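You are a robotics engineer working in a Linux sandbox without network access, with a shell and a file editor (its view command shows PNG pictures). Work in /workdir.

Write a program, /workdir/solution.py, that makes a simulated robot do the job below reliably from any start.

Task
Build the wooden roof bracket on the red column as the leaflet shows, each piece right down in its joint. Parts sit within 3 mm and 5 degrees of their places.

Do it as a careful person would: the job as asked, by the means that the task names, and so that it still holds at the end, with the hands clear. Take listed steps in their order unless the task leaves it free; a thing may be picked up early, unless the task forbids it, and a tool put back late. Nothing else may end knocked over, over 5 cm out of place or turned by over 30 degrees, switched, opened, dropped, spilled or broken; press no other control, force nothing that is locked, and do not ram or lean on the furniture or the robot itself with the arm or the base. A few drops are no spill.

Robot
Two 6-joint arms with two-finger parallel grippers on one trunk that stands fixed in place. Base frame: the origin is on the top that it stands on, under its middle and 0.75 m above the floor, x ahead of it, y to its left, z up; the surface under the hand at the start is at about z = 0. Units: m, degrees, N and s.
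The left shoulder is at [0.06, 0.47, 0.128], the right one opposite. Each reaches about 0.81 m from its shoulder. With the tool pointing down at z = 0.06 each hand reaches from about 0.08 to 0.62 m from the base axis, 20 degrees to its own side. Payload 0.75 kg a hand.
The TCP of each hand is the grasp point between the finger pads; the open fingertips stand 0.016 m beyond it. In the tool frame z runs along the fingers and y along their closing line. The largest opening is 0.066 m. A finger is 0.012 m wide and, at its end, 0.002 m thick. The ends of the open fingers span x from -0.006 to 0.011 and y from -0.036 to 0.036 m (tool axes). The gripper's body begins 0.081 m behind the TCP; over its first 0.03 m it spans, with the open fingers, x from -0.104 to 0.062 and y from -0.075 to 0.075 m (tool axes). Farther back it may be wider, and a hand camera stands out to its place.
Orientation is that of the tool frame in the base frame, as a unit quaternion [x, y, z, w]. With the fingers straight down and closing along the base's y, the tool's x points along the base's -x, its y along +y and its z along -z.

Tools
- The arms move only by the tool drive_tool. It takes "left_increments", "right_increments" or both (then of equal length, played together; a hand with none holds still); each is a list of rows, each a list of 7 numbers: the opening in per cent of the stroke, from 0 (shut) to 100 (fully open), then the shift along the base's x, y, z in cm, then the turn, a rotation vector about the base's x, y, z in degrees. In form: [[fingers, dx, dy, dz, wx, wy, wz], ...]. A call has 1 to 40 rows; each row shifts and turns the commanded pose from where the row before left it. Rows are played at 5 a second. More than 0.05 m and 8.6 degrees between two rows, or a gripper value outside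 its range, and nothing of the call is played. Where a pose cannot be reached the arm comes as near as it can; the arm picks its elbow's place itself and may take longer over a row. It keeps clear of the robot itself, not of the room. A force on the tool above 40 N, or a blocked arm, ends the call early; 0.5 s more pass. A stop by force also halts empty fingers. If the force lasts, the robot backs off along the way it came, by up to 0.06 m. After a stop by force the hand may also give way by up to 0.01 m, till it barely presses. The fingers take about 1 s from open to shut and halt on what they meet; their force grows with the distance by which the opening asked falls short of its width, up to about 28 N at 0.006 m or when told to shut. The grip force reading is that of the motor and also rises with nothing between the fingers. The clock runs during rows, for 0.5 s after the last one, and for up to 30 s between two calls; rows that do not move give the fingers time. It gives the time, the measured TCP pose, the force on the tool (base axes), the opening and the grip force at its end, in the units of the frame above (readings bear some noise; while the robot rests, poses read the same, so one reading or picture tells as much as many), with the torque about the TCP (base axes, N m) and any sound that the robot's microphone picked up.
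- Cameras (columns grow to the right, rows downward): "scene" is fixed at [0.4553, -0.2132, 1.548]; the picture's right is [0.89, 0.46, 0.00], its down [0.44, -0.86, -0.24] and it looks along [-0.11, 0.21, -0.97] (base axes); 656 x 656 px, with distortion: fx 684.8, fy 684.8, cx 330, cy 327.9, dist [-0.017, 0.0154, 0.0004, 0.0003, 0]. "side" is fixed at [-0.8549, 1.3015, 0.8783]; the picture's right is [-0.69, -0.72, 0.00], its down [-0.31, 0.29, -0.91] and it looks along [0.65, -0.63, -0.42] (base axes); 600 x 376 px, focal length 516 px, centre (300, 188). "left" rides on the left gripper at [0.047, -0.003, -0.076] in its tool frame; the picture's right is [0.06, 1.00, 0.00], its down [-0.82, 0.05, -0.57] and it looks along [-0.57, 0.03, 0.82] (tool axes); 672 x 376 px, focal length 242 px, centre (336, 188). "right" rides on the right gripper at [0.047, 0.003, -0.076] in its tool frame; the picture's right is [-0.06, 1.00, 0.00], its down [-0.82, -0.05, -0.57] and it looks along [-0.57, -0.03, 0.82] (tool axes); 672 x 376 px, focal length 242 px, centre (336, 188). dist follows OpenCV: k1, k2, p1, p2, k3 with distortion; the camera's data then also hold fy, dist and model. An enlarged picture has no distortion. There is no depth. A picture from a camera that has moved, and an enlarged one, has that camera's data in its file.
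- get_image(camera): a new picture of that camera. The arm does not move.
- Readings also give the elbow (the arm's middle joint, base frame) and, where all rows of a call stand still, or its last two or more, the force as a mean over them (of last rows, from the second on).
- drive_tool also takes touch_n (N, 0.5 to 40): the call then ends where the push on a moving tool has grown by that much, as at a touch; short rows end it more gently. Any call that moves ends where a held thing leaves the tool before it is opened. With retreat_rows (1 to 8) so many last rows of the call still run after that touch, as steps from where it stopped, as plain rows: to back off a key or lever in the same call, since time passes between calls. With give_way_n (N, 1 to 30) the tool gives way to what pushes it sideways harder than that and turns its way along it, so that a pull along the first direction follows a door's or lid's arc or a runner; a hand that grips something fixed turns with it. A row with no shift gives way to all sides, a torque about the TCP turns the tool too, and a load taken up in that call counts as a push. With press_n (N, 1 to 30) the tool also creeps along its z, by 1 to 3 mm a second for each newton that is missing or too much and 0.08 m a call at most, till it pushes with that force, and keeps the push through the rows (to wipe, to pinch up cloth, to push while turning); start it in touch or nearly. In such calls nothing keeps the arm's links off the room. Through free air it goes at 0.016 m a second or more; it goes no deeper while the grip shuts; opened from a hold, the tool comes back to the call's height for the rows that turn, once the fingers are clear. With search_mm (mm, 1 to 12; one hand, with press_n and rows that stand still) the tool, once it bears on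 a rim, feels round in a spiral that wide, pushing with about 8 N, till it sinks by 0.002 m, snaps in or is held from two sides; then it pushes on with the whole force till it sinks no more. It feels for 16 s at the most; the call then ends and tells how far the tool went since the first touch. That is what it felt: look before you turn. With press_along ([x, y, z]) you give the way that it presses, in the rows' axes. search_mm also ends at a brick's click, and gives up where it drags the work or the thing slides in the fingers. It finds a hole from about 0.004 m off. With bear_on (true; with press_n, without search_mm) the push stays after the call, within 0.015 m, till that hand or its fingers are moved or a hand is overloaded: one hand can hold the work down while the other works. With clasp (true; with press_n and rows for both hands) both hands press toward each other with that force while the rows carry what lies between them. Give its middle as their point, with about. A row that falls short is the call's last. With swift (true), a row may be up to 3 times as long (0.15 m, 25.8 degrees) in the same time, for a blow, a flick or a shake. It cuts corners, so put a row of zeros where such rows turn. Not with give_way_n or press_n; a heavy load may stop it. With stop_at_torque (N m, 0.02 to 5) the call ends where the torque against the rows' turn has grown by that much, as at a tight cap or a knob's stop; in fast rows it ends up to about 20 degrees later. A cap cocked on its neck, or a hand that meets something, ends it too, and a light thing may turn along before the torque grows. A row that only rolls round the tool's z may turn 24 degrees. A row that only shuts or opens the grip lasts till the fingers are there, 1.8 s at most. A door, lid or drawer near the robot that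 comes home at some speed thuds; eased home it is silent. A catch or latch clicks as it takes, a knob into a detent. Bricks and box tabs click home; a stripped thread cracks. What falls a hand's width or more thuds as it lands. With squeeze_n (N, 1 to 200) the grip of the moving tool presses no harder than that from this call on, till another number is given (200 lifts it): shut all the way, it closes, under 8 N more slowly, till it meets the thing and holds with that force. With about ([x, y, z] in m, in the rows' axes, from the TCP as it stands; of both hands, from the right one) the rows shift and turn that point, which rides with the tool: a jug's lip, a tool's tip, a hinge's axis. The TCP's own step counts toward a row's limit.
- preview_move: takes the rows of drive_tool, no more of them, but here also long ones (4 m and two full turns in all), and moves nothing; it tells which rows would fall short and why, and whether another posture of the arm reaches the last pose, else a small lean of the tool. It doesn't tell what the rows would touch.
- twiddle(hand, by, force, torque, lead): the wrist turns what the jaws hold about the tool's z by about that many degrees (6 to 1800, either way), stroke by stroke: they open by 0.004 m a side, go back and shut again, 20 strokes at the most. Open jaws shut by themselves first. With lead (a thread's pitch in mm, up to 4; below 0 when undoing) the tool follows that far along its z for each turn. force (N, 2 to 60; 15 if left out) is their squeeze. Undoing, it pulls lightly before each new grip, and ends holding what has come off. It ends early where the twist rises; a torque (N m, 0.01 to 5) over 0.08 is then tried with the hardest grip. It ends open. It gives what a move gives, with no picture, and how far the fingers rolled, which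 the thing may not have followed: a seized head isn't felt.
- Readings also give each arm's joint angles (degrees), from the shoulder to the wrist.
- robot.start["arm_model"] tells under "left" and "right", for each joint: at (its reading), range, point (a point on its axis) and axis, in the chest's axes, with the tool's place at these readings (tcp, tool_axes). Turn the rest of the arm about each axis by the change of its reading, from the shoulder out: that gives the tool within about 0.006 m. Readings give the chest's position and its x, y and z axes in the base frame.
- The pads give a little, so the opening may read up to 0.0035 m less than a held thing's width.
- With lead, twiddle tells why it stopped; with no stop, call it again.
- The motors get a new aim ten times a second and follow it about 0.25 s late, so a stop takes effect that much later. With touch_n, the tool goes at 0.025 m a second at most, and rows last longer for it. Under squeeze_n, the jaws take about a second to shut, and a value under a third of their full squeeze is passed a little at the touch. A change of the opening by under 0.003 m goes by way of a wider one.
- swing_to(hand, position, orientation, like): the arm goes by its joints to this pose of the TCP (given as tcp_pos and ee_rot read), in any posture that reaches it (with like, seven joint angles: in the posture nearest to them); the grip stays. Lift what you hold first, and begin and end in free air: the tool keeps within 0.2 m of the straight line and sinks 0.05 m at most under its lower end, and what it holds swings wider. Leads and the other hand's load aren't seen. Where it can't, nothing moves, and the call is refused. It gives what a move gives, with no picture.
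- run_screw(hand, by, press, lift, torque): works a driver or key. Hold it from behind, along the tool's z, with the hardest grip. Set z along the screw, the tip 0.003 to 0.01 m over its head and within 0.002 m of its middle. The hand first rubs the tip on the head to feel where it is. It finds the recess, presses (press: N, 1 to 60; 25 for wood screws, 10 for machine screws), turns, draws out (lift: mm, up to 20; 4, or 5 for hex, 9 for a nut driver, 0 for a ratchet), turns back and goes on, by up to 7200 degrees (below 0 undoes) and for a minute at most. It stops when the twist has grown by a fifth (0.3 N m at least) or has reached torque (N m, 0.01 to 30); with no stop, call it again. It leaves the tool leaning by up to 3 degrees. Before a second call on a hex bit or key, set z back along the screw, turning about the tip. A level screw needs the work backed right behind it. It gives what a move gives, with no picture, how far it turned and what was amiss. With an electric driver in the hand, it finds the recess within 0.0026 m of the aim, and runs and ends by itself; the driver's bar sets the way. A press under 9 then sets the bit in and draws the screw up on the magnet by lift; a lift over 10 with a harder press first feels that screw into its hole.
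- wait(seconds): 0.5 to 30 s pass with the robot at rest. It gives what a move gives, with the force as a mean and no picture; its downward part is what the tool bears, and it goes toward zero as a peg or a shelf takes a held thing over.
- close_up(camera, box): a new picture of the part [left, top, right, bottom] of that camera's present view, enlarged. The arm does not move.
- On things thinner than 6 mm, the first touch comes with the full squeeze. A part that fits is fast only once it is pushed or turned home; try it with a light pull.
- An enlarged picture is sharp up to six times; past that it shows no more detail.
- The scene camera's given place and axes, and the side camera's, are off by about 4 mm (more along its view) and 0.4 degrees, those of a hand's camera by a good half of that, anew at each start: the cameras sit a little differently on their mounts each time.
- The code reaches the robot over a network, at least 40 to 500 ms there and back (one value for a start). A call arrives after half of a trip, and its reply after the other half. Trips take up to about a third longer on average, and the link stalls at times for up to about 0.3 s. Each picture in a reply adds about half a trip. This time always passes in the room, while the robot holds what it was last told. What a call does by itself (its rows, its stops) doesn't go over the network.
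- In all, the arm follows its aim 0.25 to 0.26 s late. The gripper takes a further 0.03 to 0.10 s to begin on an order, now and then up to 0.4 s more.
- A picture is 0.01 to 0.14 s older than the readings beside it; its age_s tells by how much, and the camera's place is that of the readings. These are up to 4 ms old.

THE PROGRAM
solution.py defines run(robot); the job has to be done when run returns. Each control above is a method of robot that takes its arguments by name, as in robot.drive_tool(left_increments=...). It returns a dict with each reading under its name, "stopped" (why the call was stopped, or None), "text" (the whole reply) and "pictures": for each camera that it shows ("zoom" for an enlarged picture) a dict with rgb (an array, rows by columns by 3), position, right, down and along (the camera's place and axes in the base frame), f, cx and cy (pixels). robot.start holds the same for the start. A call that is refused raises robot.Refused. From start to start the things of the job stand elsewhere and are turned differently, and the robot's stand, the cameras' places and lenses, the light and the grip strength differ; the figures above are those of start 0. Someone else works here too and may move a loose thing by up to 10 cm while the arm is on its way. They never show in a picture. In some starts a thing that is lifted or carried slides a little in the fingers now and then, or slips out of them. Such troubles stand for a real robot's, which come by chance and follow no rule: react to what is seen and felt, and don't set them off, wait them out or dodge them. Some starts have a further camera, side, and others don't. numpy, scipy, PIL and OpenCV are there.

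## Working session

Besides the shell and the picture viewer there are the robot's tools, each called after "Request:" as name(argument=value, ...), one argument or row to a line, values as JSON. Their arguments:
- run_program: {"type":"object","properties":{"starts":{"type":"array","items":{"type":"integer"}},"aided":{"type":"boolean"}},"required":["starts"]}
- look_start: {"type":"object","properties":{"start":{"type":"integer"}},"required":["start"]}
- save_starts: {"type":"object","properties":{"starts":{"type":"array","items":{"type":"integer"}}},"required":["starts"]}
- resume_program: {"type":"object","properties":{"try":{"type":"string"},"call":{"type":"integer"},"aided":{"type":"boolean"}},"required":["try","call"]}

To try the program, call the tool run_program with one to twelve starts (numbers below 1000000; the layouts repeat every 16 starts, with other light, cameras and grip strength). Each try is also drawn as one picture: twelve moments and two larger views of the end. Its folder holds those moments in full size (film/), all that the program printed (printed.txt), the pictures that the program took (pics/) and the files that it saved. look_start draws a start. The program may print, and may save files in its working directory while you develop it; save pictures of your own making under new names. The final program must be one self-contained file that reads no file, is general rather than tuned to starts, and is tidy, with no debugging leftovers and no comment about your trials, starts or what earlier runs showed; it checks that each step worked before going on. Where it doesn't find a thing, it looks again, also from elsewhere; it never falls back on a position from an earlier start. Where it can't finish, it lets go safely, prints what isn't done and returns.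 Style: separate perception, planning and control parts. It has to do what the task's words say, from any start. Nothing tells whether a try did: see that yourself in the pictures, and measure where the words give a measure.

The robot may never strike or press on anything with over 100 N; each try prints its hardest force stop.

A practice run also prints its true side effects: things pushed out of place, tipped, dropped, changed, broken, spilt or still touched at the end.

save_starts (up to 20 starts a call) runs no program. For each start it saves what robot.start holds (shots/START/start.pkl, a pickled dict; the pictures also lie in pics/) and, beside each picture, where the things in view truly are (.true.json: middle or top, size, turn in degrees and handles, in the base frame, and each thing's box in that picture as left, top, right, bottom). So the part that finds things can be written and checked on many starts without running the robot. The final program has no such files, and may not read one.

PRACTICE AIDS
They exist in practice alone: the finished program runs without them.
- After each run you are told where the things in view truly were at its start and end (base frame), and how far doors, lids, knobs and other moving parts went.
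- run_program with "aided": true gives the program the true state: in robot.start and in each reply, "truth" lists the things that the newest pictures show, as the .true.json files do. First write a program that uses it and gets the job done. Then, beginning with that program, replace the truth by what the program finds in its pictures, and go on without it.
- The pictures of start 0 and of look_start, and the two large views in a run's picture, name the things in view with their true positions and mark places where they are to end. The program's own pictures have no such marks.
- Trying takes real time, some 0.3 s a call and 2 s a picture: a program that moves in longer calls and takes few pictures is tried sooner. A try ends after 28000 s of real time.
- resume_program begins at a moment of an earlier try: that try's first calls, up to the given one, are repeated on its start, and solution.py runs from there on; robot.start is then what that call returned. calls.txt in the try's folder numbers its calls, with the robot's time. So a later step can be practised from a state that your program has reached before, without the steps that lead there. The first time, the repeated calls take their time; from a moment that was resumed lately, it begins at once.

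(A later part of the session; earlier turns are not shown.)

```bash
cd /workdir; cat src/e_finder.py src/f_eyes.py
```

```text
from d_tracker import *

# ---------------------------------------------------------------------------------------------
# Finding things without knowing where they are
# ---------------------------------------------------------------------------------------------

MID_LEVEL = 14 * MM


def stitched(tiles):
    """One picture's data from close-ups of the same camera."""
    f = min(tile['f'] for tile in tiles)
    corners = [(np.array([[0, 0], tile['rgb'].shape[1::-1]]) - [tile['cx'], tile['cy']]) * f / tile['f']
               for tile in tiles]
    low, high = np.floor(np.min(corners, axis=(0, 1))), np.ceil(np.max(corners, axis=(0, 1)))
    rgb = np.zeros((*(high - low).astype(int)[::-1], 3), np.uint8)
    for tile, corner in zip(tiles, corners):
        scale = f / tile['f']
        warp = np.c_[np.eye(2) * scale, corner[0] - low + (scale - 1) / 2]
        cv2.warpAffine(np.asarray(tile['rgb']), warp, rgb.shape[1::-1], rgb, cv2.INTER_LINEAR, cv2.BORDER_TRANSPARENT)
    return dict(tiles[0], rgb=rgb, f=f, cx=-low[0], cy=-low[1])


def table_grey(view):
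    """The tint that the table has in this camera."""
    points = np.dstack([AREA, np.zeros(AREA.shape[:2])])[30:270:2, 40:-40:2]
    pixels = view.project(points)
    inside = view.picture.contains(pixels)
    light, tint = sample(view.picture.smooth, pixels).mean(2)[inside], sample(view.picture.tints, pixels)[inside]
    return np.median(tint[light > 0.55 * np.percentile(light, 85)], axis=0)


def fill_hull(image, points, value):
    """Fills the convex hull of points, given as (column, row)."""
    fixed = np.round(np.clip(points, -2e4, 2e4) * 16).astype(np.int32)
    cv2.fillConvexPoly(image, cv2.convexHull(fixed), value, cv2.LINE_8, 4)


def grown(mask, cells):
    return cv2.dilate(mask.astype(np.uint8), np.ones((2 * cells + 1,) * 2, np.uint8)) > 0


def footprint(bodies):
    """The cells under these bodies."""
    mask = np.zeros(AREA.shape[:2], np.uint8)
    for body in bodies:
        fill_hull(mask, to_cells(apply(body.world, body.solid.corners))[:, ::-1], 1)
    return mask > 0


def cut_off(corners, level):
    """The corners of what is below a level of a convex lump."""
    low, high = corners[corners[:, 2] <= level, None], corners[corners[:, 2] > level]
    crossings = low + (high - low) * (level - low[..., 2:]) / (high[:, 2:] - low[..., 2:])
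    return np.vstack([low[:, 0], crossings.reshape(-1, 3)])


class Overhead:
    """A view redrawn as a map, cell by cell as in AREA, of what lies at about the given level."""

    def __init__(self, view, known, level=MID_LEVEL):
        self.view, self.level = view, level
        points = np.dstack([AREA, np.full(AREA.shape[:2], level)])
        pixels = view.project(points)
        steep = norm(points - view.origin, axis=2) < 2 * (view.origin[2] - level)
        self.light = sample(view.picture.smooth, pixels).mean(2)
        self.open = view.picture.contains(pixels, 2) & steep & ~self.covered(known + view.screens)
        self.paints = {colour: sample(paint, pixels) * self.open for colour, paint in view.picture.paints.items()}
        table = np.percentile(self.light[self.open], 60) if self.open.any() else 0.0
        self.lit = self.open & (self.light > 0.3 * table)

    @property
    def coloured(self):
        return sum(self.paints.values()) > 0.5

    def shadow(self, points):
        """Where the points seem to lie on the map."""
        origin = self.view.origin
        return origin + (points - origin) * (origin[2] - self.level) / np.maximum(origin[2] - points[:, 2:], 0.01)

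    def covered(self, bodies):
        mask = np.zeros(AREA.shape[:2], np.uint8)
        for body in bodies:
            for lump in body.solid.lumps:
                corners = cut_off(apply(body.world, lump), self.view.origin[2] - 0.02)
                if len(corners):
                    fill_hull(mask, to_cells(self.shadow(corners))[:, ::-1], 1)
        return grown(mask, 1)

    def stamp(self, kind, frame, centre, half):
        """The silhouette of a piece, in a square of cells round a centre."""
        image = np.zeros((2 * half + 1, 2 * half + 1), np.float32)
        for lump in itertools.compress(kind.solid.lumps, kind.solid.colours == kind.colour):
            fill_hull(image, (self.shadow(apply(frame, lump))[:, 1::-1] - centre[1::-1]) / CELL + half, 1.0)
        return image

    def guesses(self, blob, kind, toppled):
        """For each way that the piece may lie: how well its best place explains the blob, and the piece there."""
        evidence = np.where(blob, self.paints[kind.colour], -1.0 * (self.lit & ~self.coloured)).astype(np.float32)
        cells = np.argwhere(blob)
        low, high = cells.min(0), cells.max(0) + 1
        centre = np.r_[AREA_LOW + cells.mean(0) * CELL, 0.0]
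        half = int(1.6 * kind.solid.radius / CELL)
        room = half if kind.solid.high[2] > 50 * MM else 0
        patch = np.pad(evidence, half + room)[low[0]:high[0] + 2 * (half + room), low[1]:high[1] + 2 * (half + room)]
        for number, rest in enumerate(kind.rests(toppled)):
            period = 2 * np.pi / (1 if number else kind.symmetry)
            for yaw in np.linspace(0, period, int(period * kind.solid.radius / (6 * MM)) + 1, endpoint=False):
                frame = pose(centre + 2 * MM * UP, rot_z(yaw)) @ rest
                stamp = self.stamp(kind, frame, centre, half)
                scores = cv2.matchTemplate(patch, stamp, cv2.TM_CCORR)
                best = np.array(np.unravel_index(scores.argmax(), scores.shape))
                shift = np.r_[AREA_LOW + (low + best - room) * CELL, 0.0] - centre
                yield scores.max() - 0.1 * stamp.sum(), Piece(kind, shifted(frame, shift))

    def ends_agree(self, bar, kinds):
        """Whether a bar does not go on beyond its ends. They may be hidden if it is the longest of these kinds."""
        longest = max(kinds, key=lambda kind: kind.solid.radius)
        for end in (-1, 1):
            beyond = box(end * (bar.solid.high[0] + np.arange(6, 15, 2) * MM), (-3 * MM, 3 * MM), [11 * MM])
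            cells = np.round(to_cells(self.shadow(apply(bar.world, beyond)))).astype(int)
            cells = tuple(np.clip(cells, 0, np.array(self.lit.shape) - 1).T)
            painted = self.paints[bar.kind.colour][cells] > 0.5
            if np.mean(painted if bar.kind is longest else painted | ~self.lit[cells]) > 0.5:
                return False
        return True

    def stands_out(self, piece):
        """Whether a piece is more than a patch of something larger of its colour."""
        inner = grown(self.covered([piece]), 1)
        return self.paints[piece.kind.colour][grown(inner, 4) & ~inner].mean() < 0.4

    def identify(self, blob, kinds, known, toppled, slack):
        """The piece that a blob shows, if its edges and its colour bear it out."""
        guesses = [guess for kind in kinds for guess in self.guesses(blob, kind, toppled)]
        top = max(score for score, _ in guesses)
        view = View(self.view.picture, self.view.camera, self.view.screens + known)
        best, best_share = None, 0.45
        for score, piece in guesses:
            if top > 0 and score > (0.7 if piece.kind.solid.radius < 50 * MM else 0.92) * top:
                fit = Fit().free(piece, (0.01, 0.01, slack * MM), (slack * DEG / 2, slack * DEG / 2, 10 * DEG))
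                share = fit.run([view], [piece], FINE).share(piece)
                if share > best_share:
                    best, best_share = piece, share
        if not best or np.prod(view.cover(best, [])) < 0.6 or not self.stands_out(best):
            return None
        return best if not best.kind.is_bar or self.ends_agree(best, kinds) else None

    def find(self, wanted, known, toppled=False, slack=1.0):
        """The pieces that lie in full sight, at most so many of each kind as are wanted.

        They are wiped off the map. Slack grows with the doubt about the camera's pose.
        """
        found = []
        for colour, paint in self.paints.items():
            untried = paint > 0.5
            while kinds := [kind for kind in wanted - Counter(piece.kind for piece in found) if kind.colour == colour]:
                joined = cv2.morphologyEx(untried.astype(np.uint8), cv2.MORPH_CLOSE, np.ones((3, 3), np.uint8))
                labels = cv2.connectedComponents(joined)[1]
                sizes = np.bincount(labels[untried], minlength=1)
                if sizes.max() * CELL ** 2 < (20 * MM) ** 2:
                    break
                blob = untried & (labels == sizes.argmax())
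                piece = self.identify(blob, kinds, known + found, toppled, slack)
                if piece:
                    found.append(piece)
                    blob = self.covered([piece])
                    for each in self.paints.values():
                        each[blob] = 0
                untried &= ~blob
        return found

    def hints(self, colours):
        """Where one of these colours shows in a patch that is not too large for a piece."""
        patches = sum((self.paints[colour] for colour in colours), np.zeros_like(self.light)) > 0.5
        patches = cv2.morphologyEx(patches.astype(np.uint8), cv2.MORPH_OPEN, np.ones((3, 3), np.uint8)) > 0
        labels = cv2.connectedComponents(grown(patches, 2).astype(np.uint8))[1]
        return patches & (np.bincount(labels.ravel()) * CELL ** 2 < 0.015)[labels]

    def steps(self):
        """Where the brightness changes abruptly, as it does at a tray's rim."""
        light = np.log(self.light + 5)
        return cv2.morphologyEx(light, cv2.MORPH_GRADIENT, np.ones((3, 3), np.uint8)) > 0.17


def find_trays(view, known):
    """The trays: each has a rim that is lighter than what lies on either side of it."""
    overhead, trays = Overhead(view, known, TRAYS[0].high[2]), []
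    light = np.log(overhead.light + 5)
    for solid in TRAYS:
        usable = overhead.lit & ~grown(footprint(trays), 2)
        sides, margin = [], int(solid.radius / CELL) + 1
        for axis, sign in itertools.product((0, 1), (-1, 1)):
            outside, inside = (np.roll(light, sign * cells, axis) for cells in (-3, 2))
            ridge = np.clip(light - outside, -0.05, 0.15) + np.clip(light - inside, -0.05, 0.1)
            line = np.roll(np.c_[np.full(20, sign), np.linspace(-0.9, 0.9, 20)], axis, 1) * (solid.high[:2] - 2 * MM)
            sides.append((np.pad(ridge * usable, margin), line))
        best_score, best = 0.1, None
        for yaw in np.arange(-25, 26) * DEG:
            scores = np.mean([sum(ridge[i:i + light.shape[0], j:j + light.shape[1]]
                                  for i, j in np.round(line @ rot_z(yaw)[:2, :2].T / CELL).astype(int) + margin)
                              / len(line) for ridge, line in sides], axis=0)
            if scores.max() > best_score:
                place = AREA[np.unravel_index(scores.argmax(), scores.shape)]
                best_score, best = scores.max(), Body(pose((*place, 0), rot_z(yaw)), solid)
        trays += filter(None, [best])
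    return trays


def find_leaflet(view):
    """The leaflet: the outline of a leaning sheet that is lighter inside, with print on it."""
    light = np.log(view.picture.smooth.mean(2) + 5)
    pixel = norm(view.origin - [0.5, 0, 0.1]) / view.picture.f
    paper = cv2.GaussianBlur(light, (0, 0), 2 * MM / pixel)
    ink = cv2.GaussianBlur(np.minimum(np.abs(light - paper), 0.2), (0, 0), 12 * MM / pixel)
    shares = np.linspace(0.03, 0.97, 10)[:, None]
    rim = np.vstack([SHEET[i - 1] + shares * (SHEET[i] - SHEET[i - 1]) for i in range(4)])
    inward = np.repeat([unit(SHEET[(i + 1) % 4] - SHEET[i]) for i in range(4)], len(shares), axis=0)
    face = SHEET.mean(0) + 0.6 * (rim - SHEET.mean(0))

    def scores(places, yaw, width):
        def at(image, points):
            return sample(image, view.project(places[:, None] + points @ rot_z(yaw).T))
        step = np.clip(at(paper, rim + width * inward) - at(paper, rim - width * inward), -0.1, 0.2)
        return step.mean(1) + 2 * at(ink, face).mean(1)

    best = np.array([0.55, 0.1, 0.0])
    for reach, step in (((0.2, 0.4, 30 * DEG), 8 * MM), ((0.012, 0.012, 3 * DEG), 2 * MM)):
        xs, ys = (np.arange(-extent, extent, step) for extent in reach[:2])
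        places = np.array(box(best[0] + xs, best[1] + ys, [0.0]))
        yaws = best[2] + np.arange(-reach[2], reach[2], step / 0.25)
        table = np.array([scores(places, yaw, step + 2 * MM) for yaw in yaws])
        turn, place = np.unravel_index(table.argmax(), table.shape)
        best = np.r_[places[place, :2], yaws[turn]]
    return Body(pose((*best[:2], 0), rot_z(best[2])), LEAFLET)
from e_finder import *

# ---------------------------------------------------------------------------------------------
# Looking: takes pictures and keeps the model in step with them
# ---------------------------------------------------------------------------------------------

BORNE_OUT = 0.4  # the share of a piece's edges that has to be found
CLEARLY = 0.65   # the share that leaves no doubt about its pose


class Eyes:
    def __init__(self, robot, site):
        self.robot, self.site = robot, site
        self.lenses = {name: Picture(robot.start['pictures'][name]) for name in SIDES + ('scene',)}
        self.greys = {name: table_grey(View(lens, Body(lens.camera), [])) for name, lens in self.lenses.items()}
        self.interest = np.zeros(AREA.shape[:2], np.float32)  # how likely each cell is to hold a missing piece
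        self.searched = []      # the spots looked at since, each with the camera's place
        self.disturbed = False  # once a piece has been lost, it may lie on its side
        self.due = True         # whether the table has to be looked over before the work goes on

    def close_up(self, camera, low, high):
        corners = np.round(np.r_[low, high]).astype(int).tolist()
        return self.robot.close_up(camera=camera, box=corners)['pictures']['zoom']

    def shoot(self, hand, spot=None, radius=np.inf):
        """A view from a hand's camera, enlarged to a ball round the spot."""
        lens = self.lenses[hand.side]
        centre, depth = (lens.centre, 1.0) if spot is None else lens.project(spot, hand.camera.world)
        size = lens.size * np.clip(2 * radius * lens.f / depth / lens.size[1], 0.2, 1.0)
        low = np.clip(centre - size / 2, 0, lens.size - size)
        picture = Picture(self.close_up(hand.side, low, low + size), self.greys[hand.side])
        hand.stand_at(picture.camera @ inverse(hand.mount))
        return View(picture, hand.camera, [body for body in self.site.screens() if body is not hand.palm])

    def fingers_view(self, hand):
        """A view of the hand's own fingertips, and these as bodies that stay as they are now."""
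        tips = [Body(body.local, solid_from_mm(finger(sign)[:1]), hand.tool) for sign, body in hand.fingers.items()]
        roots = [Body(body.local, solid_from_mm(finger(sign)[1:], spacing=None), hand.tool)
                 for sign, body in hand.fingers.items()]
        view = self.shoot(hand, hand.tool.world[:3, 3], 25 * MM + hand.opening / 3)
        return View(view.picture, view.camera, roots), tips

    @staticmethod
    def calibrate(hand, view, tips):
        """Finds where the camera really sits on the hand."""
        fit = Fit().free(hand.camera, 3 * MM, 0.2 * DEG, home=hand.mount)
        fit.run([view], tips, ((20, False), (14, False), (8, False), (4, False), (2, False)))
        return fit.share(*tips) > 0.5

    # Finding what is missing

    def lose(self, piece, fallen=False):
        """Forgets where a piece is; it is first sought near its last place."""
        if piece in self.site.loose:
            self.site.loose.remove(piece)
        self.disturbed = True
        self.suspect(piece.world[:2, 3], 0.25 if fallen else 0.1)

    def lose_bracket(self):
        self.site.located = False
        self.suspect(self.site.column.world[:2, 3], 0.15)

    def suspect(self, centre=(0.3, 0.1), spread=np.inf):
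        self.interest = 1 / (1 + (norm(AREA - centre, axis=2) / spread) ** 4)
        self.searched, self.due = self.searched[-4:], True

    def survey(self):
        """Looks over the table with the scene camera, close-up by close-up."""
        site, lens = self.site, self.lenses['scene']
        cells = AREA[self.interest * site.workspace() > 0.05][::7]
        pixels = np.vstack([lens.project(np.c_[cells, np.full(len(cells), z)], lens.camera)[0] for z in (0.0, 0.2)])
        size = lens.size * 0.35
        corners = np.array(list(itertools.product(*np.linspace((0, 0), lens.size - size, 3).T)))
        tiles = [self.close_up('scene', low, low + size) for low in corners
                 if np.all((pixels > low) & (pixels < low + size), axis=1).any()]
        if tiles:
            picture = Picture(stitched(tiles), self.greys['scene'])
            view = View(picture, Body(picture.camera), site.screens() + site.held)
            if not site.leaflet:
                site.leaflet = find_leaflet(view)
                site.trays = find_trays(view, [site.leaflet])
            for piece in list(site.loose):
                seen, agree = view.cover(piece, site.built + [site.leaflet])
                if seen > 0.6 and agree < 0.4:
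                    site.loose.remove(piece)
            self.take_in(view, 1.0)

    def search(self, hand, spot):
        """Looks for missing pieces with a hand's camera."""
        self.take_in(self.look([hand], spot, np.inf, [hand]).views[0], 4.0)

    def take_in(self, view, slack):
        site = self.site
        known = site.loose + [site.leaflet]
        if not site.located:
            self.find_bracket(view, known, slack)
        known += site.built * site.located
        overhead, wanted = Overhead(view, known), site.missing() - Counter([COLUMN])
        found = overhead.find(wanted, known, self.disturbed, slack)
        for piece in found:
            piece.local = site.resting(piece)
        site.loose += found
        pieces = grown(overhead.covered(site.loose), 4)
        self.interest[overhead.lit | pieces | grown(footprint([site.leaflet] + site.built[:site.located]), 4)] = 0
        self.interest[overhead.hints({kind.colour for kind in site.missing()}) & ~pieces] = 6
        self.interest *= site.workspace()
        site.rough[overhead.open] = (overhead.steps() | overhead.coloured | ~overhead.lit)[overhead.open]
        site.rough[pieces] = 0

    def find_bracket(self, view, known, slack):
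        """Finds the column, together with what is built on it."""
        site = self.site
        above, kind = site.built[1:], COLUMN
        if above:
            back = inverse(site.column.world)
            lumps = [(apply(back @ piece.world, lump), colour) for piece in site.built
                     for lump, colour in zip(piece.solid.lumps, piece.solid.colours)]
            kind = Kind('bracket', Solid(lumps), ([WOOD] + [p.kind.colour for p in above if p.kind.is_bar])[-1], 1)
        level = kind.solid.high[2] - MID_LEVEL
        for piece in Overhead(view, known, level).find(Counter([kind]), known, slack=slack):
            yaw = yaw_of(piece.world) if above else 90 * DEG + wrap(yaw_of(piece.world), 90 * DEG)
            site.seats[0].piece, site.located = site.column or piece, True
            site.column.local = pose(piece.world[:3, 3] * [1, 1, 0], rot_z(yaw))

    # Following what is known

    def look(self, hands, spot, radius, fresh=(), needed=(), share=BORNE_OUT):
        """Fits the hands and the pieces round a spot to what these hands' cameras see.

        The fresh hands have come far since their last look. If one of the needed groups of pieces
        is not borne out, the model stays as it was and the result is None.
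        """
        site = self.site
        views = [self.shoot(hand, spot, radius) for hand in hands]
        held = [hand.held for hand in hands if hand.held]
        pieces = [piece for piece in site.built + site.loose
                  if norm(piece.middle - spot) < piece.solid.radius + 0.16]
        restore = snapshot(pieces + held + [hand.tool for hand in hands])
        for hand, view in zip(hands, views):
            if hand in fresh and pieces:
                if hand.held:
                    register(hand.held, [view], [hand.held], 6 * MM)
                register(hand.tool, [view], pieces + held, 30 * MM)
                self.fit([hand], [view], pieces + held, COARSE[:4], fresh)
        fit = self.fit(hands, views, pieces + held, MEDIUM, fresh)
        if any(fit.share(*group) < share for group in needed):
            restore()
            return None
        if needed and list(fresh) == hands[:1] == hands:
            excess = hands[0].excess()
            for body in {hands[0].tool, needed[0][0].chain()[-1]}:
                body.local = excess @ body.local
        for hand in hands:
            hand.note_sighting()
        return fit

    def inspect(self, hands, seat, radius):
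        """Finds the piece of a seat: it may have sunk into its place, or hang above it."""
        site, piece = self.site, seat.piece
        views = [self.shoot(hand, piece.middle, radius) for hand in hands]
        held = [hand.held for hand in hands if hand.held]
        bodies = site.built + held + [hand.tool for hand in hands]
        restore, outcomes = snapshot(bodies), []
        for guess in (inverse(piece.carrier.world) @ site.target(seat), piece.local):
            restore()
            piece.local = guess
            fit = self.fit(hands, views, site.built + held, MEDIUM, unsure=piece)
            outcomes.append((fit.share(piece) + fit.share(*site.built), fit, snapshot(bodies)))
        _, fit, take_up = max(outcomes, key=lambda outcome: outcome[0])
        take_up()
        for hand in hands:
            hand.note_sighting()
        return fit

    def look_in_hand(self, hand):
        """Finds how the held piece lies in the fingers, even if it has slid or swung round the pads."""
        piece = hand.held
        view = self.shoot(hand, hand.tool.world[:3, 3], 70 * MM if piece.kind.is_bar else 42 * MM)
        before, outcomes = piece.local, []
        for swing in np.array([0, -12, 12, -25, 25, -40, 40]) * DEG:
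            piece.local = pose(PAD, rot_y(swing)) @ pose(-PAD) @ before
            register(piece, [view], [piece], 10 * MM if swing else 6 * MM)
            piece.local[1, 3] -= apply(piece.local, piece.kind.core)[1]
            fit = Fit().free(piece, np.array([3, 1, 3]) * MM, np.array([2, 6, 2]) * DEG, hand.tool.world[:3, :3])
            outcomes.append((fit.run([view], [piece], COARSE).share(piece) - 0.1 * abs(swing), fit, piece.local))
            if outcomes[0][0] > 0.7:
                break
        share, fit, local = max(outcomes, key=lambda outcome: outcome[0])
        piece.local = local if share > BORNE_OUT else before
        return fit

    def fit(self, hands, views, bodies, stages, fresh=(), unsure=None):
        fit = Fit()
        for hand in hands:
            doubt = 1.0 if hand in fresh else 0.3
            fit.free(hand.tool, 8 * MM * doubt, 2.5 * DEG * doubt)
            if hand.held:
                fit.free(hand.held, np.array([2, 0.4, 2]) * MM, np.array([0.7, 3, 0.7]) * DEG, hand.tool.world[:3, :3])
        for seat in self.site.seats[1:]:
            if seat.piece in bodies and seat.piece is not unsure:
                rock = 1.0 * DEG if seat.kind is LARGE else 0.15 * DEG
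                fit.free(seat.piece, (*seat.play[:2], 0.1 * MM), (rock, rock, seat.play[2]), seat.piece.world[:3, :3],
                         seat.home)
        for piece in bodies:
            if piece is unsure:
                fit.free(piece, 4 * MM, 6 * DEG)
            elif piece in self.site.loose:
                fit.free(piece, 2 * MM, np.array([0.4, 0.4, 3]) * DEG, home=self.site.resting(piece))
        return fit.run(views, bodies, stages)
```

```bash
cd /workdir; cat src/g_planner.py
```

```text
from f_eyes import *

# =============================================================================================
# Planning
# =============================================================================================

LEANS = np.array([-24, -12, 0, 10, 20, 30, 40]) * DEG
STANDOFF = 55 * MM                 # how far from a piece the hand stops to look
WIDE_STANDOFF = 85 * MM            # the same, for a piece in the other hand
MARGIN = 32 * MM                   # the room kept on the way from place to place
RELAY_COST = 6.0                   # of putting a piece down and taking it up again


def finger_skin(opening):
    return np.vstack([solid.skin + (0, sign * opening / 2, 0) for sign, solid in FINGERS.items()])


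class Obstacles:
    """All that one hand has to keep clear of: now, or when the turn of a later seat has come."""

    def __init__(self, site, hand, without=(), other_hand=False, by=None, give=0.0):
        other = site.other(hand)
        to_come = [Body(site.target(seat), seat.kind.solid) for seat in site.empty[:site.empty.index(by) if by else 0]]
        bounds = [Body(np.eye(4), OUTSKIRTS), Body(pose((site.depth, 0, 0)), WALL)]
        berths = dict.fromkeys(site.built + to_come + bounds, 0.0) | dict.fromkeys(site.loose, -give)
        berths |= dict.fromkeys(site.trays, -min(give, 2 * MM))
        berths |= dict.fromkeys(filter(None, [site.leaflet] + (other.bodies + [other.held]) * other_hand), 15 * MM)
        for body in site.fixtures:  # the robot keeps away from itself, going by its readings
            berths[Body(shifted(body.world, hand.drift), POLE if body.solid is POLE else ARM_BASE_ROOM)] = 15 * MM - give
        self.hand = hand
        self.items = [(body.solid, inverse(body.world), berth) for body, berth in berths.items() if body not in without]
        corners = [apply(inverse(back), solid.corners) for solid, back, _ in self.items]
        self.lows, self.highs = np.array([c.min(0) for c in corners]), np.array([c.max(0) for c in corners])

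    def room_round(self, points, enough):
        """How far the points are from everything, up to enough."""
        low, high = points.min(0) - enough - 15 * MM, points.max(0) + enough + 15 * MM
        for index in np.nonzero(np.all((self.lows < high) & (self.highs > low), axis=1))[0]:
            solid, back, berth = self.items[index]
            local, reach = apply(back, points), max(enough, 0) + berth
            near = local[np.all((local > solid.low - reach) & (local < solid.high + reach), axis=1)]
            if len(near):
                enough = min(enough, solid.gap(near).min() - berth)
        return enough

    def room(self, joints, enough, opening=None, with_held=True):
        """How far the arm is from everything at these joint angles, up to enough."""
        hand = self.hand
        _, forearm, reading = hand.kinematics.frames(joints)
        tool, fingers = hand.corrected(reading), finger_skin(hand.opening if opening is None else opening)
        clouds = [apply(tool, fingers), apply(tool, PALM.skin), apply(forearm, LINK.skin[::2])]
        if with_held and hand.held:
            clouds.append(apply(tool @ hand.held.local, hand.held.solid.skin))
        for cloud in clouds:
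            enough = self.room_round(cloud, min(enough, cloud[:, 2].min() + 4 * MM))
        return enough


# ---------------------------------------------------------------------------------------------
# Postures and paths
# ---------------------------------------------------------------------------------------------

def strain(hand, joints):
    """How awkward a posture is; infinite if it is out of reach."""
    leeway = hand.kinematics.leeway(joints)
    if leeway < 0:
        return np.inf
    reach = norm(hand.kinematics.tool(joints)[:2, 3] - hand.kinematics.shoulder[:2])
    tried = sum(2 * np.exp(-(norm(joints - failed) / 0.3) ** 2) for failed in hand.failures)
    return 0.1 / (leeway + 0.05) + 2 * reach ** 2 + 0.05 * joints[3] ** 2 + 0.03 * joints[5] ** 2 + tried


def swung_up(hand, joints, height):
    """The posture with the tool so much higher, by the shoulder alone."""
    joints = joints.copy()
    level = hand.kinematics.tool(joints)[2, 3] + height
    for _ in range(3):
        place = hand.kinematics.tool(joints)[:3, 3]
        joints[SHOULDER] += (level - place[2]) / min(-0.1, hand.kinematics.jacobian(joints, place)[2, SHOULDER])
    return joints


def lifted(hand, joints, height):
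    """The posture with the tool straight above where it is, or as near to that as the arm reaches."""
    straight = hand.joints_for(shifted(hand.tool_at(joints), height * UP))
    return straight if hand.kinematics.leeway(straight) > 0 else swung_up(hand, joints, height)


def standing_off(tool, distance=STANDOFF):
    return tool @ pose(-distance * UP)


def drawn_in(hand, heading, height=0.27):
    """A posture with the hand high and near its own shoulder."""
    return hand.kinematics.joints(tool_pose(hand.base.world[:3, 3] + rot_z(heading) @ (0.3, 0, height), heading))


def way_out(obstacles, joints):
    """Short steps, each to where there is most room, that lead out of a tight spot."""
    hand, route = obstacles.hand, [joints]
    steps = [0.03 * UP] + [rot_z(heading) @ (0.025, 0, 0.012) for heading in np.arange(8) * 45 * DEG]
    while len(route) < 7 and obstacles.room(route[-1], MARGIN) < MARGIN:
        options = [hand.joints_for(shifted(hand.tool_at(route[-1]), step)) for step in steps]
        options = [each for each in options if hand.kinematics.leeway(each) > 0] + [swung_up(hand, route[-1], 0.03)]
        route.append(max(options, key=lambda each: obstacles.room(each, 2 * MARGIN)))
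    return route[1:]


def length_of(*route):
    """About how far the hand goes through these postures."""
    return norm(np.diff(route, axis=0) * (0.55, 0.55, 0.45, 0.2, 0.25, 0.13), axis=1).sum()


def grow_route(is_open, starts, goals):
    """Lets two trees of routes grow towards random postures and towards each other, till they meet."""
    random = np.random.default_rng(0)
    for turn in range(400):
        ends = (starts[0][0], goals[0][0])
        aim = random.normal(random.uniform(np.min(ends, 0), np.max(ends, 0)), np.array([25, 20, 25, 25, 25, 30]) * DEG)
        tips = []
        for tree in (starts, goals)[::(-1) ** turn]:
            route = min(tree, key=lambda each: length_of(each[-1], aim))
            for step in np.linspace(route[-1], aim, int(length_of(route[-1], aim) / 0.06) + 2)[1:]:
                if not is_open(route[-1], step):
                    break
                route = route + [step]
                tree.append(route)
            aim = route[-1]
            tips.append(route)
        if np.allclose(tips[0][-1], tips[1][-1]):
            whole = (tips[0] + tips[1][::-1])[::(-1) ** turn]
            route = [0]
            while route[-1] < len(whole) - 1:
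                later = range(len(whole) - 1, route[-1] + 1, -1)
                route.append(next((index for index in later if is_open(whole[route[-1]], whole[index])), route[-1] + 1))
            return [whole[index] for index in route]
    return None


def plan_path(site, hand, goal, thorough=False):
    """Joint angles that lead to the goal, or None. The room kept grows with the distance from a tight end."""
    obstacles, start = Obstacles(site, hand, other_hand=True), hand.joints
    ends = [(hand.tool_at(joints)[:3, 3], obstacles.room(joints, MARGIN) - 3 * MM) for joints in (start, goal)]
    if ends[1][1] < 0:
        return None
    least_leeway = min(-3 * DEG, hand.kinematics.leeway(start) - DEG)
    growth, verdicts = 0.1 if thorough else 0.2, {}

    def is_free(joints):
        place = hand.tool_at(joints)[:3, 3]
        need = min(MARGIN, *(room + growth * norm(place - end) for end, room in ends))
        return hand.kinematics.leeway(joints) > least_leeway and obstacles.room(joints, need) >= need

    def is_open(first, second):
        key = (first.tobytes(), second.tobytes())
        if key not in verdicts:
            shares = np.linspace(1, 0, int(length_of(first, second) / 0.015) + 1, endpoint=False)
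            verdicts[key] = all(is_free(first + share * (second - first)) for share in np.r_[shares[::4], shares])
        return verdicts[key]

    def climbs(end):
        """Open routes from an end up into free air."""
        firsts = [[end, lifted(hand, end, 0.04)], [end, *way_out(obstacles, end)]]
        routes = [[end]] + firsts + [first + [rise(hand, first[-1], height)] for first in firsts
                                     for rise in (swung_up, lifted) for height in (0.07, 0.16)]
        return [route for route in routes if all(itertools.starmap(is_open, zip(route, route[1:])))]

    ups, downs = climbs(start), climbs(goal)
    inward = [[np.r_[drawn_in(hand, end[WAIST], 0.3)[:5], end[5]]] for end in (start, goal)]
    for middles in ([[]], inward + [inward[0] + inward[1]]):
        routes = [up + middle + down[::-1] for up in ups for middle in middles for down in downs]
        for route in sorted(routes, key=lambda each: length_of(*each)):
            if all(itertools.starmap(is_open, zip(route, route[1:]))):
                return route
    return grow_route(is_open, ups, downs) if thorough else None


# ---------------------------------------------------------------------------------------------
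# Grasps
# ---------------------------------------------------------------------------------------------

@dataclass
class Manner:
    """How the hand comes at a piece."""
    cost: float
    spare: float         # by how much the fingers are wider open than the piece
    askew: bool = False  # whether it may come turned against a block's faces
    give: float = 0.0    # how far it may nudge the neighbours

    def opening(self, kind, hold):
        return min(2 * np.abs(between_fingers(kind, hold)[:, 1]).max() + self.spare, STROKE)


EASY, NARROW = Manner(0.0, 18 * MM), Manner(2.0, 11 * MM)
MANNERS = (EASY, NARROW, Manner(7.0, 14 * MM, True), Manner(12.0, 8 * MM, give=3 * MM),
           Manner(16.0, 11 * MM, True, 6 * MM), Manner(25.0, 7 * MM, give=8 * MM))


def between_fingers(kind, hold):
    """The points of a piece that are beside the fingertips, in the tool's frame."""
    points = apply(inverse(hold), kind.solid.skin)
    return points[np.abs(points[:, 0] - PAD[0]) < 16 * MM]


def holds(kind):
    """The ways to hold a piece: the tool's pose in its frame, and a cost."""
    for (x, z, heading, cost), lean in itertools.product(kind.grips, LEANS):
        axes = tool_pose((0, 0, 0), heading * DEG, lean)[:3, :3]
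        yield pose(np.array([x, 0, z]) * MM - axes @ PAD, axes), cost + 1.2 * (lean - 5 * DEG) ** 2


def odd_holds(piece):
    """More ways to hold a piece that has toppled, each with a cost."""
    kind = piece.kind
    closings = (rot_x(90 * DEG), rot_x(-90 * DEG)) if kind.is_bar else (rot_z(90 * DEG),)
    for closing, pitch, x in itertools.product((np.eye(3), *closings), np.arange(0, 360, 15) * DEG,
                                               {grip[0] for grip in kind.grips}):
        axes = closing @ rot_y(pitch)
        downward = -piece.world[2, :3] @ axes[:, 2]
        if tilt_of(piece.world) > 10 * DEG and downward > 0.6:
            yield pose(kind.core + (x * MM, 0, 0) - axes @ (PAD + 3.5 * MM * UP), axes), 4 * (1 - downward) + abs(x) / 120


def askew(hold):
    """Ways to come at a block that is hemmed in; the closing fingers turn it into about this hold."""
    pad, heading = apply(hold, PAD), np.cross(hold[:3, 1], UP)
    for yaw, roll, slide in itertools.product((0, -14, 14, -27, 27), (0, -12, 12), (0, -6, 6)):
        if abs(yaw) < 20 or not slide:
            turn = rot_z(yaw * DEG) @ to_matrix(roll * DEG * heading)
            yield (pose(pad + slide * MM * turn @ heading, turn) @ pose(-pad) @ hold,
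                   0.07 * abs(yaw) + 0.2 * abs(roll) + 0.08 * abs(slide))


@dataclass
class Reach:
    """A hand with a piece at some place: the cost, the piece's pose, and the tool's pose in the piece's frame."""
    cost: float
    hand: Hand = None
    frame: np.ndarray = None
    hold: np.ndarray = None
    piece: Piece = None
    manner: Manner = None

    def __bool__(self):
        return bool(np.isfinite(self.cost))

    def __lt__(self, other):
        return self.cost < other.cost


def best_reach(obstacles, kind, frame, hold, manner=EASY, gate=None):
    """The best of the ways in which a hand can have this hold on a piece: on the table, or under a gate."""
    hand, best, opening = obstacles.hand, Reach(np.inf), manner.opening(kind, hold)
    for turned in kind.alike(frame):
        tool = turned @ hold
        joints = hand.joints_for(tool)
        cost = strain(hand, joints)
        if cost < best.cost:
            before = hand.joints_for(shifted(tool, gate * UP) if gate else standing_off(tool))
            before = swung_up(hand, before, 40 * MM) if gate else before
            cost = max(cost, strain(hand, before))
        if cost < best.cost:
            room = obstacles.room(joints, 12 * MM, opening, with_held=False)
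            for later in np.linspace(joints, before, 3)[1:] if room > 1.5 * MM else ():
                room = min(room, obstacles.room(later, 16 * MM, opening, with_held=False) - 4 * MM)
            if room > 1.5 * MM:
                best = min(best, Reach(cost + 3 * MM / room, hand, turned, hold))
    return best


def delivery(obstacles, target, seat, hold):
    """How a hand can bring a piece to its seat. It must not hold it by an edge, and has to see the joint."""
    by_edge = np.any(np.abs(apply(hold, PAD)[:2]) > seat.kind.solid.high[:2] - 5 * MM)
    _, down, ahead = apply(inverse(hold @ obstacles.hand.camera.local), -45 * MM * UP)
    if by_edge or abs(down) > 0.75 * ahead:
        return Reach(np.inf)
    return best_reach(obstacles, seat.kind, target, hold, gate=seat.gates[0])


def plan_delivery(site, hand, seat):
    return delivery(Obstacles(site, hand), site.target(seat), seat, inverse(hand.held.local))


def deliveries(site, seat):
    """For each hand and each hold: how it can bring a piece to the seat."""
    options, target = [], site.target(seat)
    for hand in site.hands:
        obstacles = Obstacles(site, hand, by=seat)
        for hold, cost in holds(seat.kind):
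            reach = delivery(obstacles, target, seat, hold)
            options.append(Reach(reach.cost + cost, hand, reach.frame, hold))
    return options


def best_pick(site, seat, pieces):
    """Which of these pieces to take for the seat, by which hand and how; it may have to be taken anew on the way."""
    onward, options = deliveries(site, seat), []
    for manner, piece, hand in itertools.product(MANNERS, pieces, site.hands):
        obstacles = Obstacles(site, hand, [piece], give=manner.give)
        base_cost = manner.cost + 8 * min(0.25, norm(piece.middle - site.column.middle))
        own = [each for each in onward if each.hand is hand and seat is site.empty[0]]
        for (hold, cost), direct in itertools.zip_longest([*holds(seat.kind), *odd_holds(piece)], own):
            cost = base_cost + (direct.cost if direct else RELAY_COST + cost + min(onward).cost)
            turned = manner.askew and seat.kind is SMALL
            options += [(Reach(cost + extra, hand, None, approach, piece, manner), obstacles, hold, bool(direct))
                        for approach, extra in (askew(hold) if turned else [(hold, 0.0)])]
    best, relays = Reach(np.inf), 0
    for option, obstacles, hold, direct in sorted(options, key=lambda each: each[0]):
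        if not option < best or relays > 20:
            break
        reach = best_reach(obstacles, seat.kind, option.piece.world, option.hold, option.manner)
        option.cost, option.frame = option.cost + reach.cost / 2, reach.frame
        if option < best:
            relays += not direct
            if (direct or plan_relay(site, option.hand, option.piece, hold, seat)
                    or plan_hand_over(site, option.hand, seat.kind, hold)):
                best = option
    return best


def is_at_risk(site, piece):
    """Whether the bracket will be in the way of taking this piece once the next seat is filled."""
    if len(site.empty) < 2 or norm(piece.middle - site.column.middle) > 0.3:
        return False
    return not any(best_reach(obstacles, piece.kind, piece.world, hold).cost + cost < 3.5
                   for obstacles in (Obstacles(site, hand, [piece], by=site.empty[1]) for hand in site.hands)
                   for hold, cost in holds(piece.kind))


def plan_pick(site):
    """The piece to take next: one that is about to be shut in, or else one for the next seat."""
    seat = site.empty[0]
    for piece in site.loose:
        if is_at_risk(site, piece) and (pick := best_pick(site, site.seat_for(piece.kind), [piece])):
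            return pick
    return best_pick(site, seat, [piece for piece in site.loose if piece.kind is seat.kind])


def plan_relay(site, hand, piece, hold, seat):
    """Where to put a piece down so that it can be taken from there to the seat."""
    if apply(hold, np.vstack([finger_skin(STROKE), PALM.skin]))[:, 2].min() < 0:
        return Reach(np.inf)
    onward, kind = sorted(filter(None, deliveries(site, seat)))[:10], piece.kind
    obstacles = {each: Obstacles(site, each, [piece], by=seat) for each in site.hands}
    footprint = np.array(box(*(np.arange(-extent - 8 * MM, extent + 10 * MM, 4 * MM) for extent in kind.solid.high[:2]), [0]))
    spots = []
    for place in np.array(box(np.arange(0.12, 0.55, 0.03), np.arange(-0.42, 0.5, 0.03), [2 * MM])):
        far = sum((norm(place - each.base.world[:3, 3]) - 0.36) ** 2 for each in {hand} | {r.hand for r in onward[:1]})
        for yaw in np.arange(0, 2 * np.pi / kind.symmetry, 22.5 * DEG):
            frame = pose(place, rot_z(yaw))
            cells = np.clip(to_cells(apply(frame, footprint)).astype(int), 0, np.array(site.rough.shape) - 1)
            spots.append((20 * far + 12 * site.rough[tuple(cells.T)].mean() ** 0.5, len(spots), frame))
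    options = []
    for cost, _, frame in sorted(spots):
        if len(options) == 8:
            break
        if obstacles[hand].room_round(apply(frame, kind.solid.skin[::3]), 25 * MM) < 25 * MM:
            continue
        put = best_reach(obstacles[hand], kind, frame, hold)
        if put:
            again = min((best_reach(obstacles[each.hand], kind, frame, each.hold).cost / 2 + each.cost
                         for each in onward), default=0.0)
            if np.isfinite(again):
                options.append(Reach(cost + put.cost / 2 + again, hand, put.frame, hold))
    return min(options, default=Reach(np.inf))


def gap_between_hands(kind, first, second):
    """The room between two hands, each open, that come to these holds on one piece or leave them."""
    skin = np.vstack([finger_skin(NARROW.opening(kind, first)), PALM.skin])
    half, gaps = NARROW.opening(kind, second) / 2, []
    for backs in ((0, 0), (0.02, 0), (0.05, 0), (0, 0.02), (0, 0.05)):
        points = apply(inverse(standing_off(second, backs[1])) @ standing_off(first, backs[0]), skin)
        gaps += [PALM.gap(points).min()] + [solid.gap(points - (0, sign * half, 0)).min() for sign, solid in FINGERS.items()]
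    return min(gaps)


def plan_hand_over(site, giver, kind, hold):
    """Where in the air the other hand can take a piece over, by a hold in which it can be set down upright."""
    taker, matches = site.other(giver), []
    for (other, cost), turn in itertools.product(holds(kind), kind.alike(np.eye(4))):
        gap = gap_between_hands(kind, hold, turn @ other)
        if gap > 2 * MM:
            matches.append(Reach(cost + 15 * MM / min(gap, 20 * MM), taker, None, turn @ other))
    random, options = np.random.default_rng(0), []
    for _ in range(2500):
        frame = pose(random.uniform((0.2, -0.2, 0.22), (0.42, 0.2, 0.4)), Rotation.from_quat(random.normal(size=4)).as_matrix())
        giving = giver.joints_for(frame @ hold)
        for match in sorted(matches)[:8] if strain(giver, giving) < 2 else ():
            taking = [taker.joints_for(standing_off(frame @ match.hold, back)) for back in (0, WIDE_STANDOFF)]
            cost = match.cost + strain(giver, giving) + max(strain(taker, joints) for joints in taking)
            options.append((Reach(cost, taker, frame, match.hold, manner=NARROW), giving, taking))
    obstacles = {hand: Obstacles(site, hand) for hand in site.hands}
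    for option, giving, taking in sorted(options, key=lambda each: each[0]):
        if option and all(obstacles[hand].room(joints, MARGIN) >= MARGIN
                          for hand, joints in ((giver, giving), *((taker, joints) for joints in taking))):
            return option
    return Reach(np.inf)


# ---------------------------------------------------------------------------------------------
# Viewpoints
# ---------------------------------------------------------------------------------------------

def viewpoints(hand, spot, elevations, distances):
    """Postures in which the camera sees the spot clear of its own fingers, each with its heading."""
    for heading, elevation, distance in itertools.product(np.arange(0, 360, 15) * DEG, elevations, distances):
        axes = tool_pose((0, 0, 0), heading, 76 * DEG - elevation)[:3, :3]
        camera = spot + distance * rot_z(heading) @ (-np.cos(elevation), 0, np.sin(elevation))
        joints = hand.joints_for(pose(camera - axes @ hand.camera.local[:3, 3], axes))
        if hand.kinematics.leeway(joints) > 3 * DEG:
            yield joints, heading, camera


def plan_watch(site, holder, seat):
    """Postures, the best first, from which the other hand sees both the held piece and its seat."""
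    watcher, spot = site.other(holder), site.target(seat)[:3, 3]
    obstacles, bodies = Obstacles(site, watcher, other_hand=True), site.built + holder.bodies[:3] + [holder.held]
    edges = [np.vstack([apply(piece.world, piece.solid.points[::9]) for piece in group])
             for group in ([holder.held], {guide.piece for guide in seat.guides})]
    edges = [points[np.argsort(norm(points - spot, axis=1))[:150:3]] for points in edges]
    options = []
    for joints, heading, camera in viewpoints(watcher, spot + 8 * MM * UP, np.array([15, 27, 40]) * DEG, (0.2, 0.27, 0.35)):
        across = abs(np.cos(heading) * holder.tool.world[0, 1] + np.sin(heading) * holder.tool.world[1, 1])
        cost = (0.3 * strain(watcher, joints) + 5 * norm(camera - spot) + (1 - across)
                + 0.3 * min(1.0, norm(joints - watcher.joints)))
        options.append((cost, len(options), joints, camera))
    ranked = []
    for cost, number, joints, camera in sorted(options):
        if len(ranked) < 30 and obstacles.room(joints, MARGIN + 8 * MM) >= MARGIN + 8 * MM:
            seen = [np.mean(first_hits(camera, points - camera, bodies)[0] > 0.995) for points in edges]
            ranked.append((cost + sum(0.5 / (share + 0.03) for share in seen), number, joints))
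    return [joints for _, _, joints in sorted(ranked)]


def plan_search(site, interest, searched):
    """The spot most worth a look, and the hands and postures that show most round it, the best first."""
    worth = interest.astype(np.float32)
    for spot, _ in searched:
        worth *= 1 - 0.75 * np.exp(-(norm(AREA - spot[:2], axis=2) / 0.09) ** 2)
    worth = cv2.GaussianBlur(worth, (0, 0), 0.03 / CELL)
    spot = np.r_[AREA[np.unravel_index(worth.argmax(), worth.shape)], 0.0]
    weights = (interest * (norm(AREA - spot[:2], axis=2) < 0.14))[::4, ::4]
    points = np.c_[AREA[::4, ::4][weights > 0], np.full(np.sum(weights > 0), MID_LEVEL / 2)]
    weights = weights[weights > 0] / max(weights.sum(), 1e-9)
    options = []
    for hand in site.hands:
        obstacles = Obstacles(site, hand)
        for joints, _, camera in viewpoints(hand, spot, np.array([50, 65, 80]) * DEG, (0.27, 0.36)):
            if obstacles.room(joints, MARGIN) >= MARGIN:
                tool = hand.tool_at(joints)
                fingers = [Body(tool @ pose((0, sign * STROKE / 2, 0)), solid) for sign, solid in FINGERS.items()]
                local = apply(inverse(tool @ hand.camera.local), points)
                seen = np.all(np.abs(local[:, :2]) < local[:, 2:] * (1.3, 0.7), axis=1)
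                seen &= first_hits(camera, points - camera, site.fixtures + site.built + [site.leaflet] + fingers)[0] > 1
                tried = sum(np.exp(-(norm(camera - place) / 0.1) ** 2) for _, place in searched)
                cost = 0.3 * strain(hand, joints) + 5 * norm((camera - spot)[:2]) - 6 * weights @ seen + 2 * tried
                options.append((cost, len(options), hand, joints, camera))
    return spot, [option[2:] for option in sorted(options)]
```

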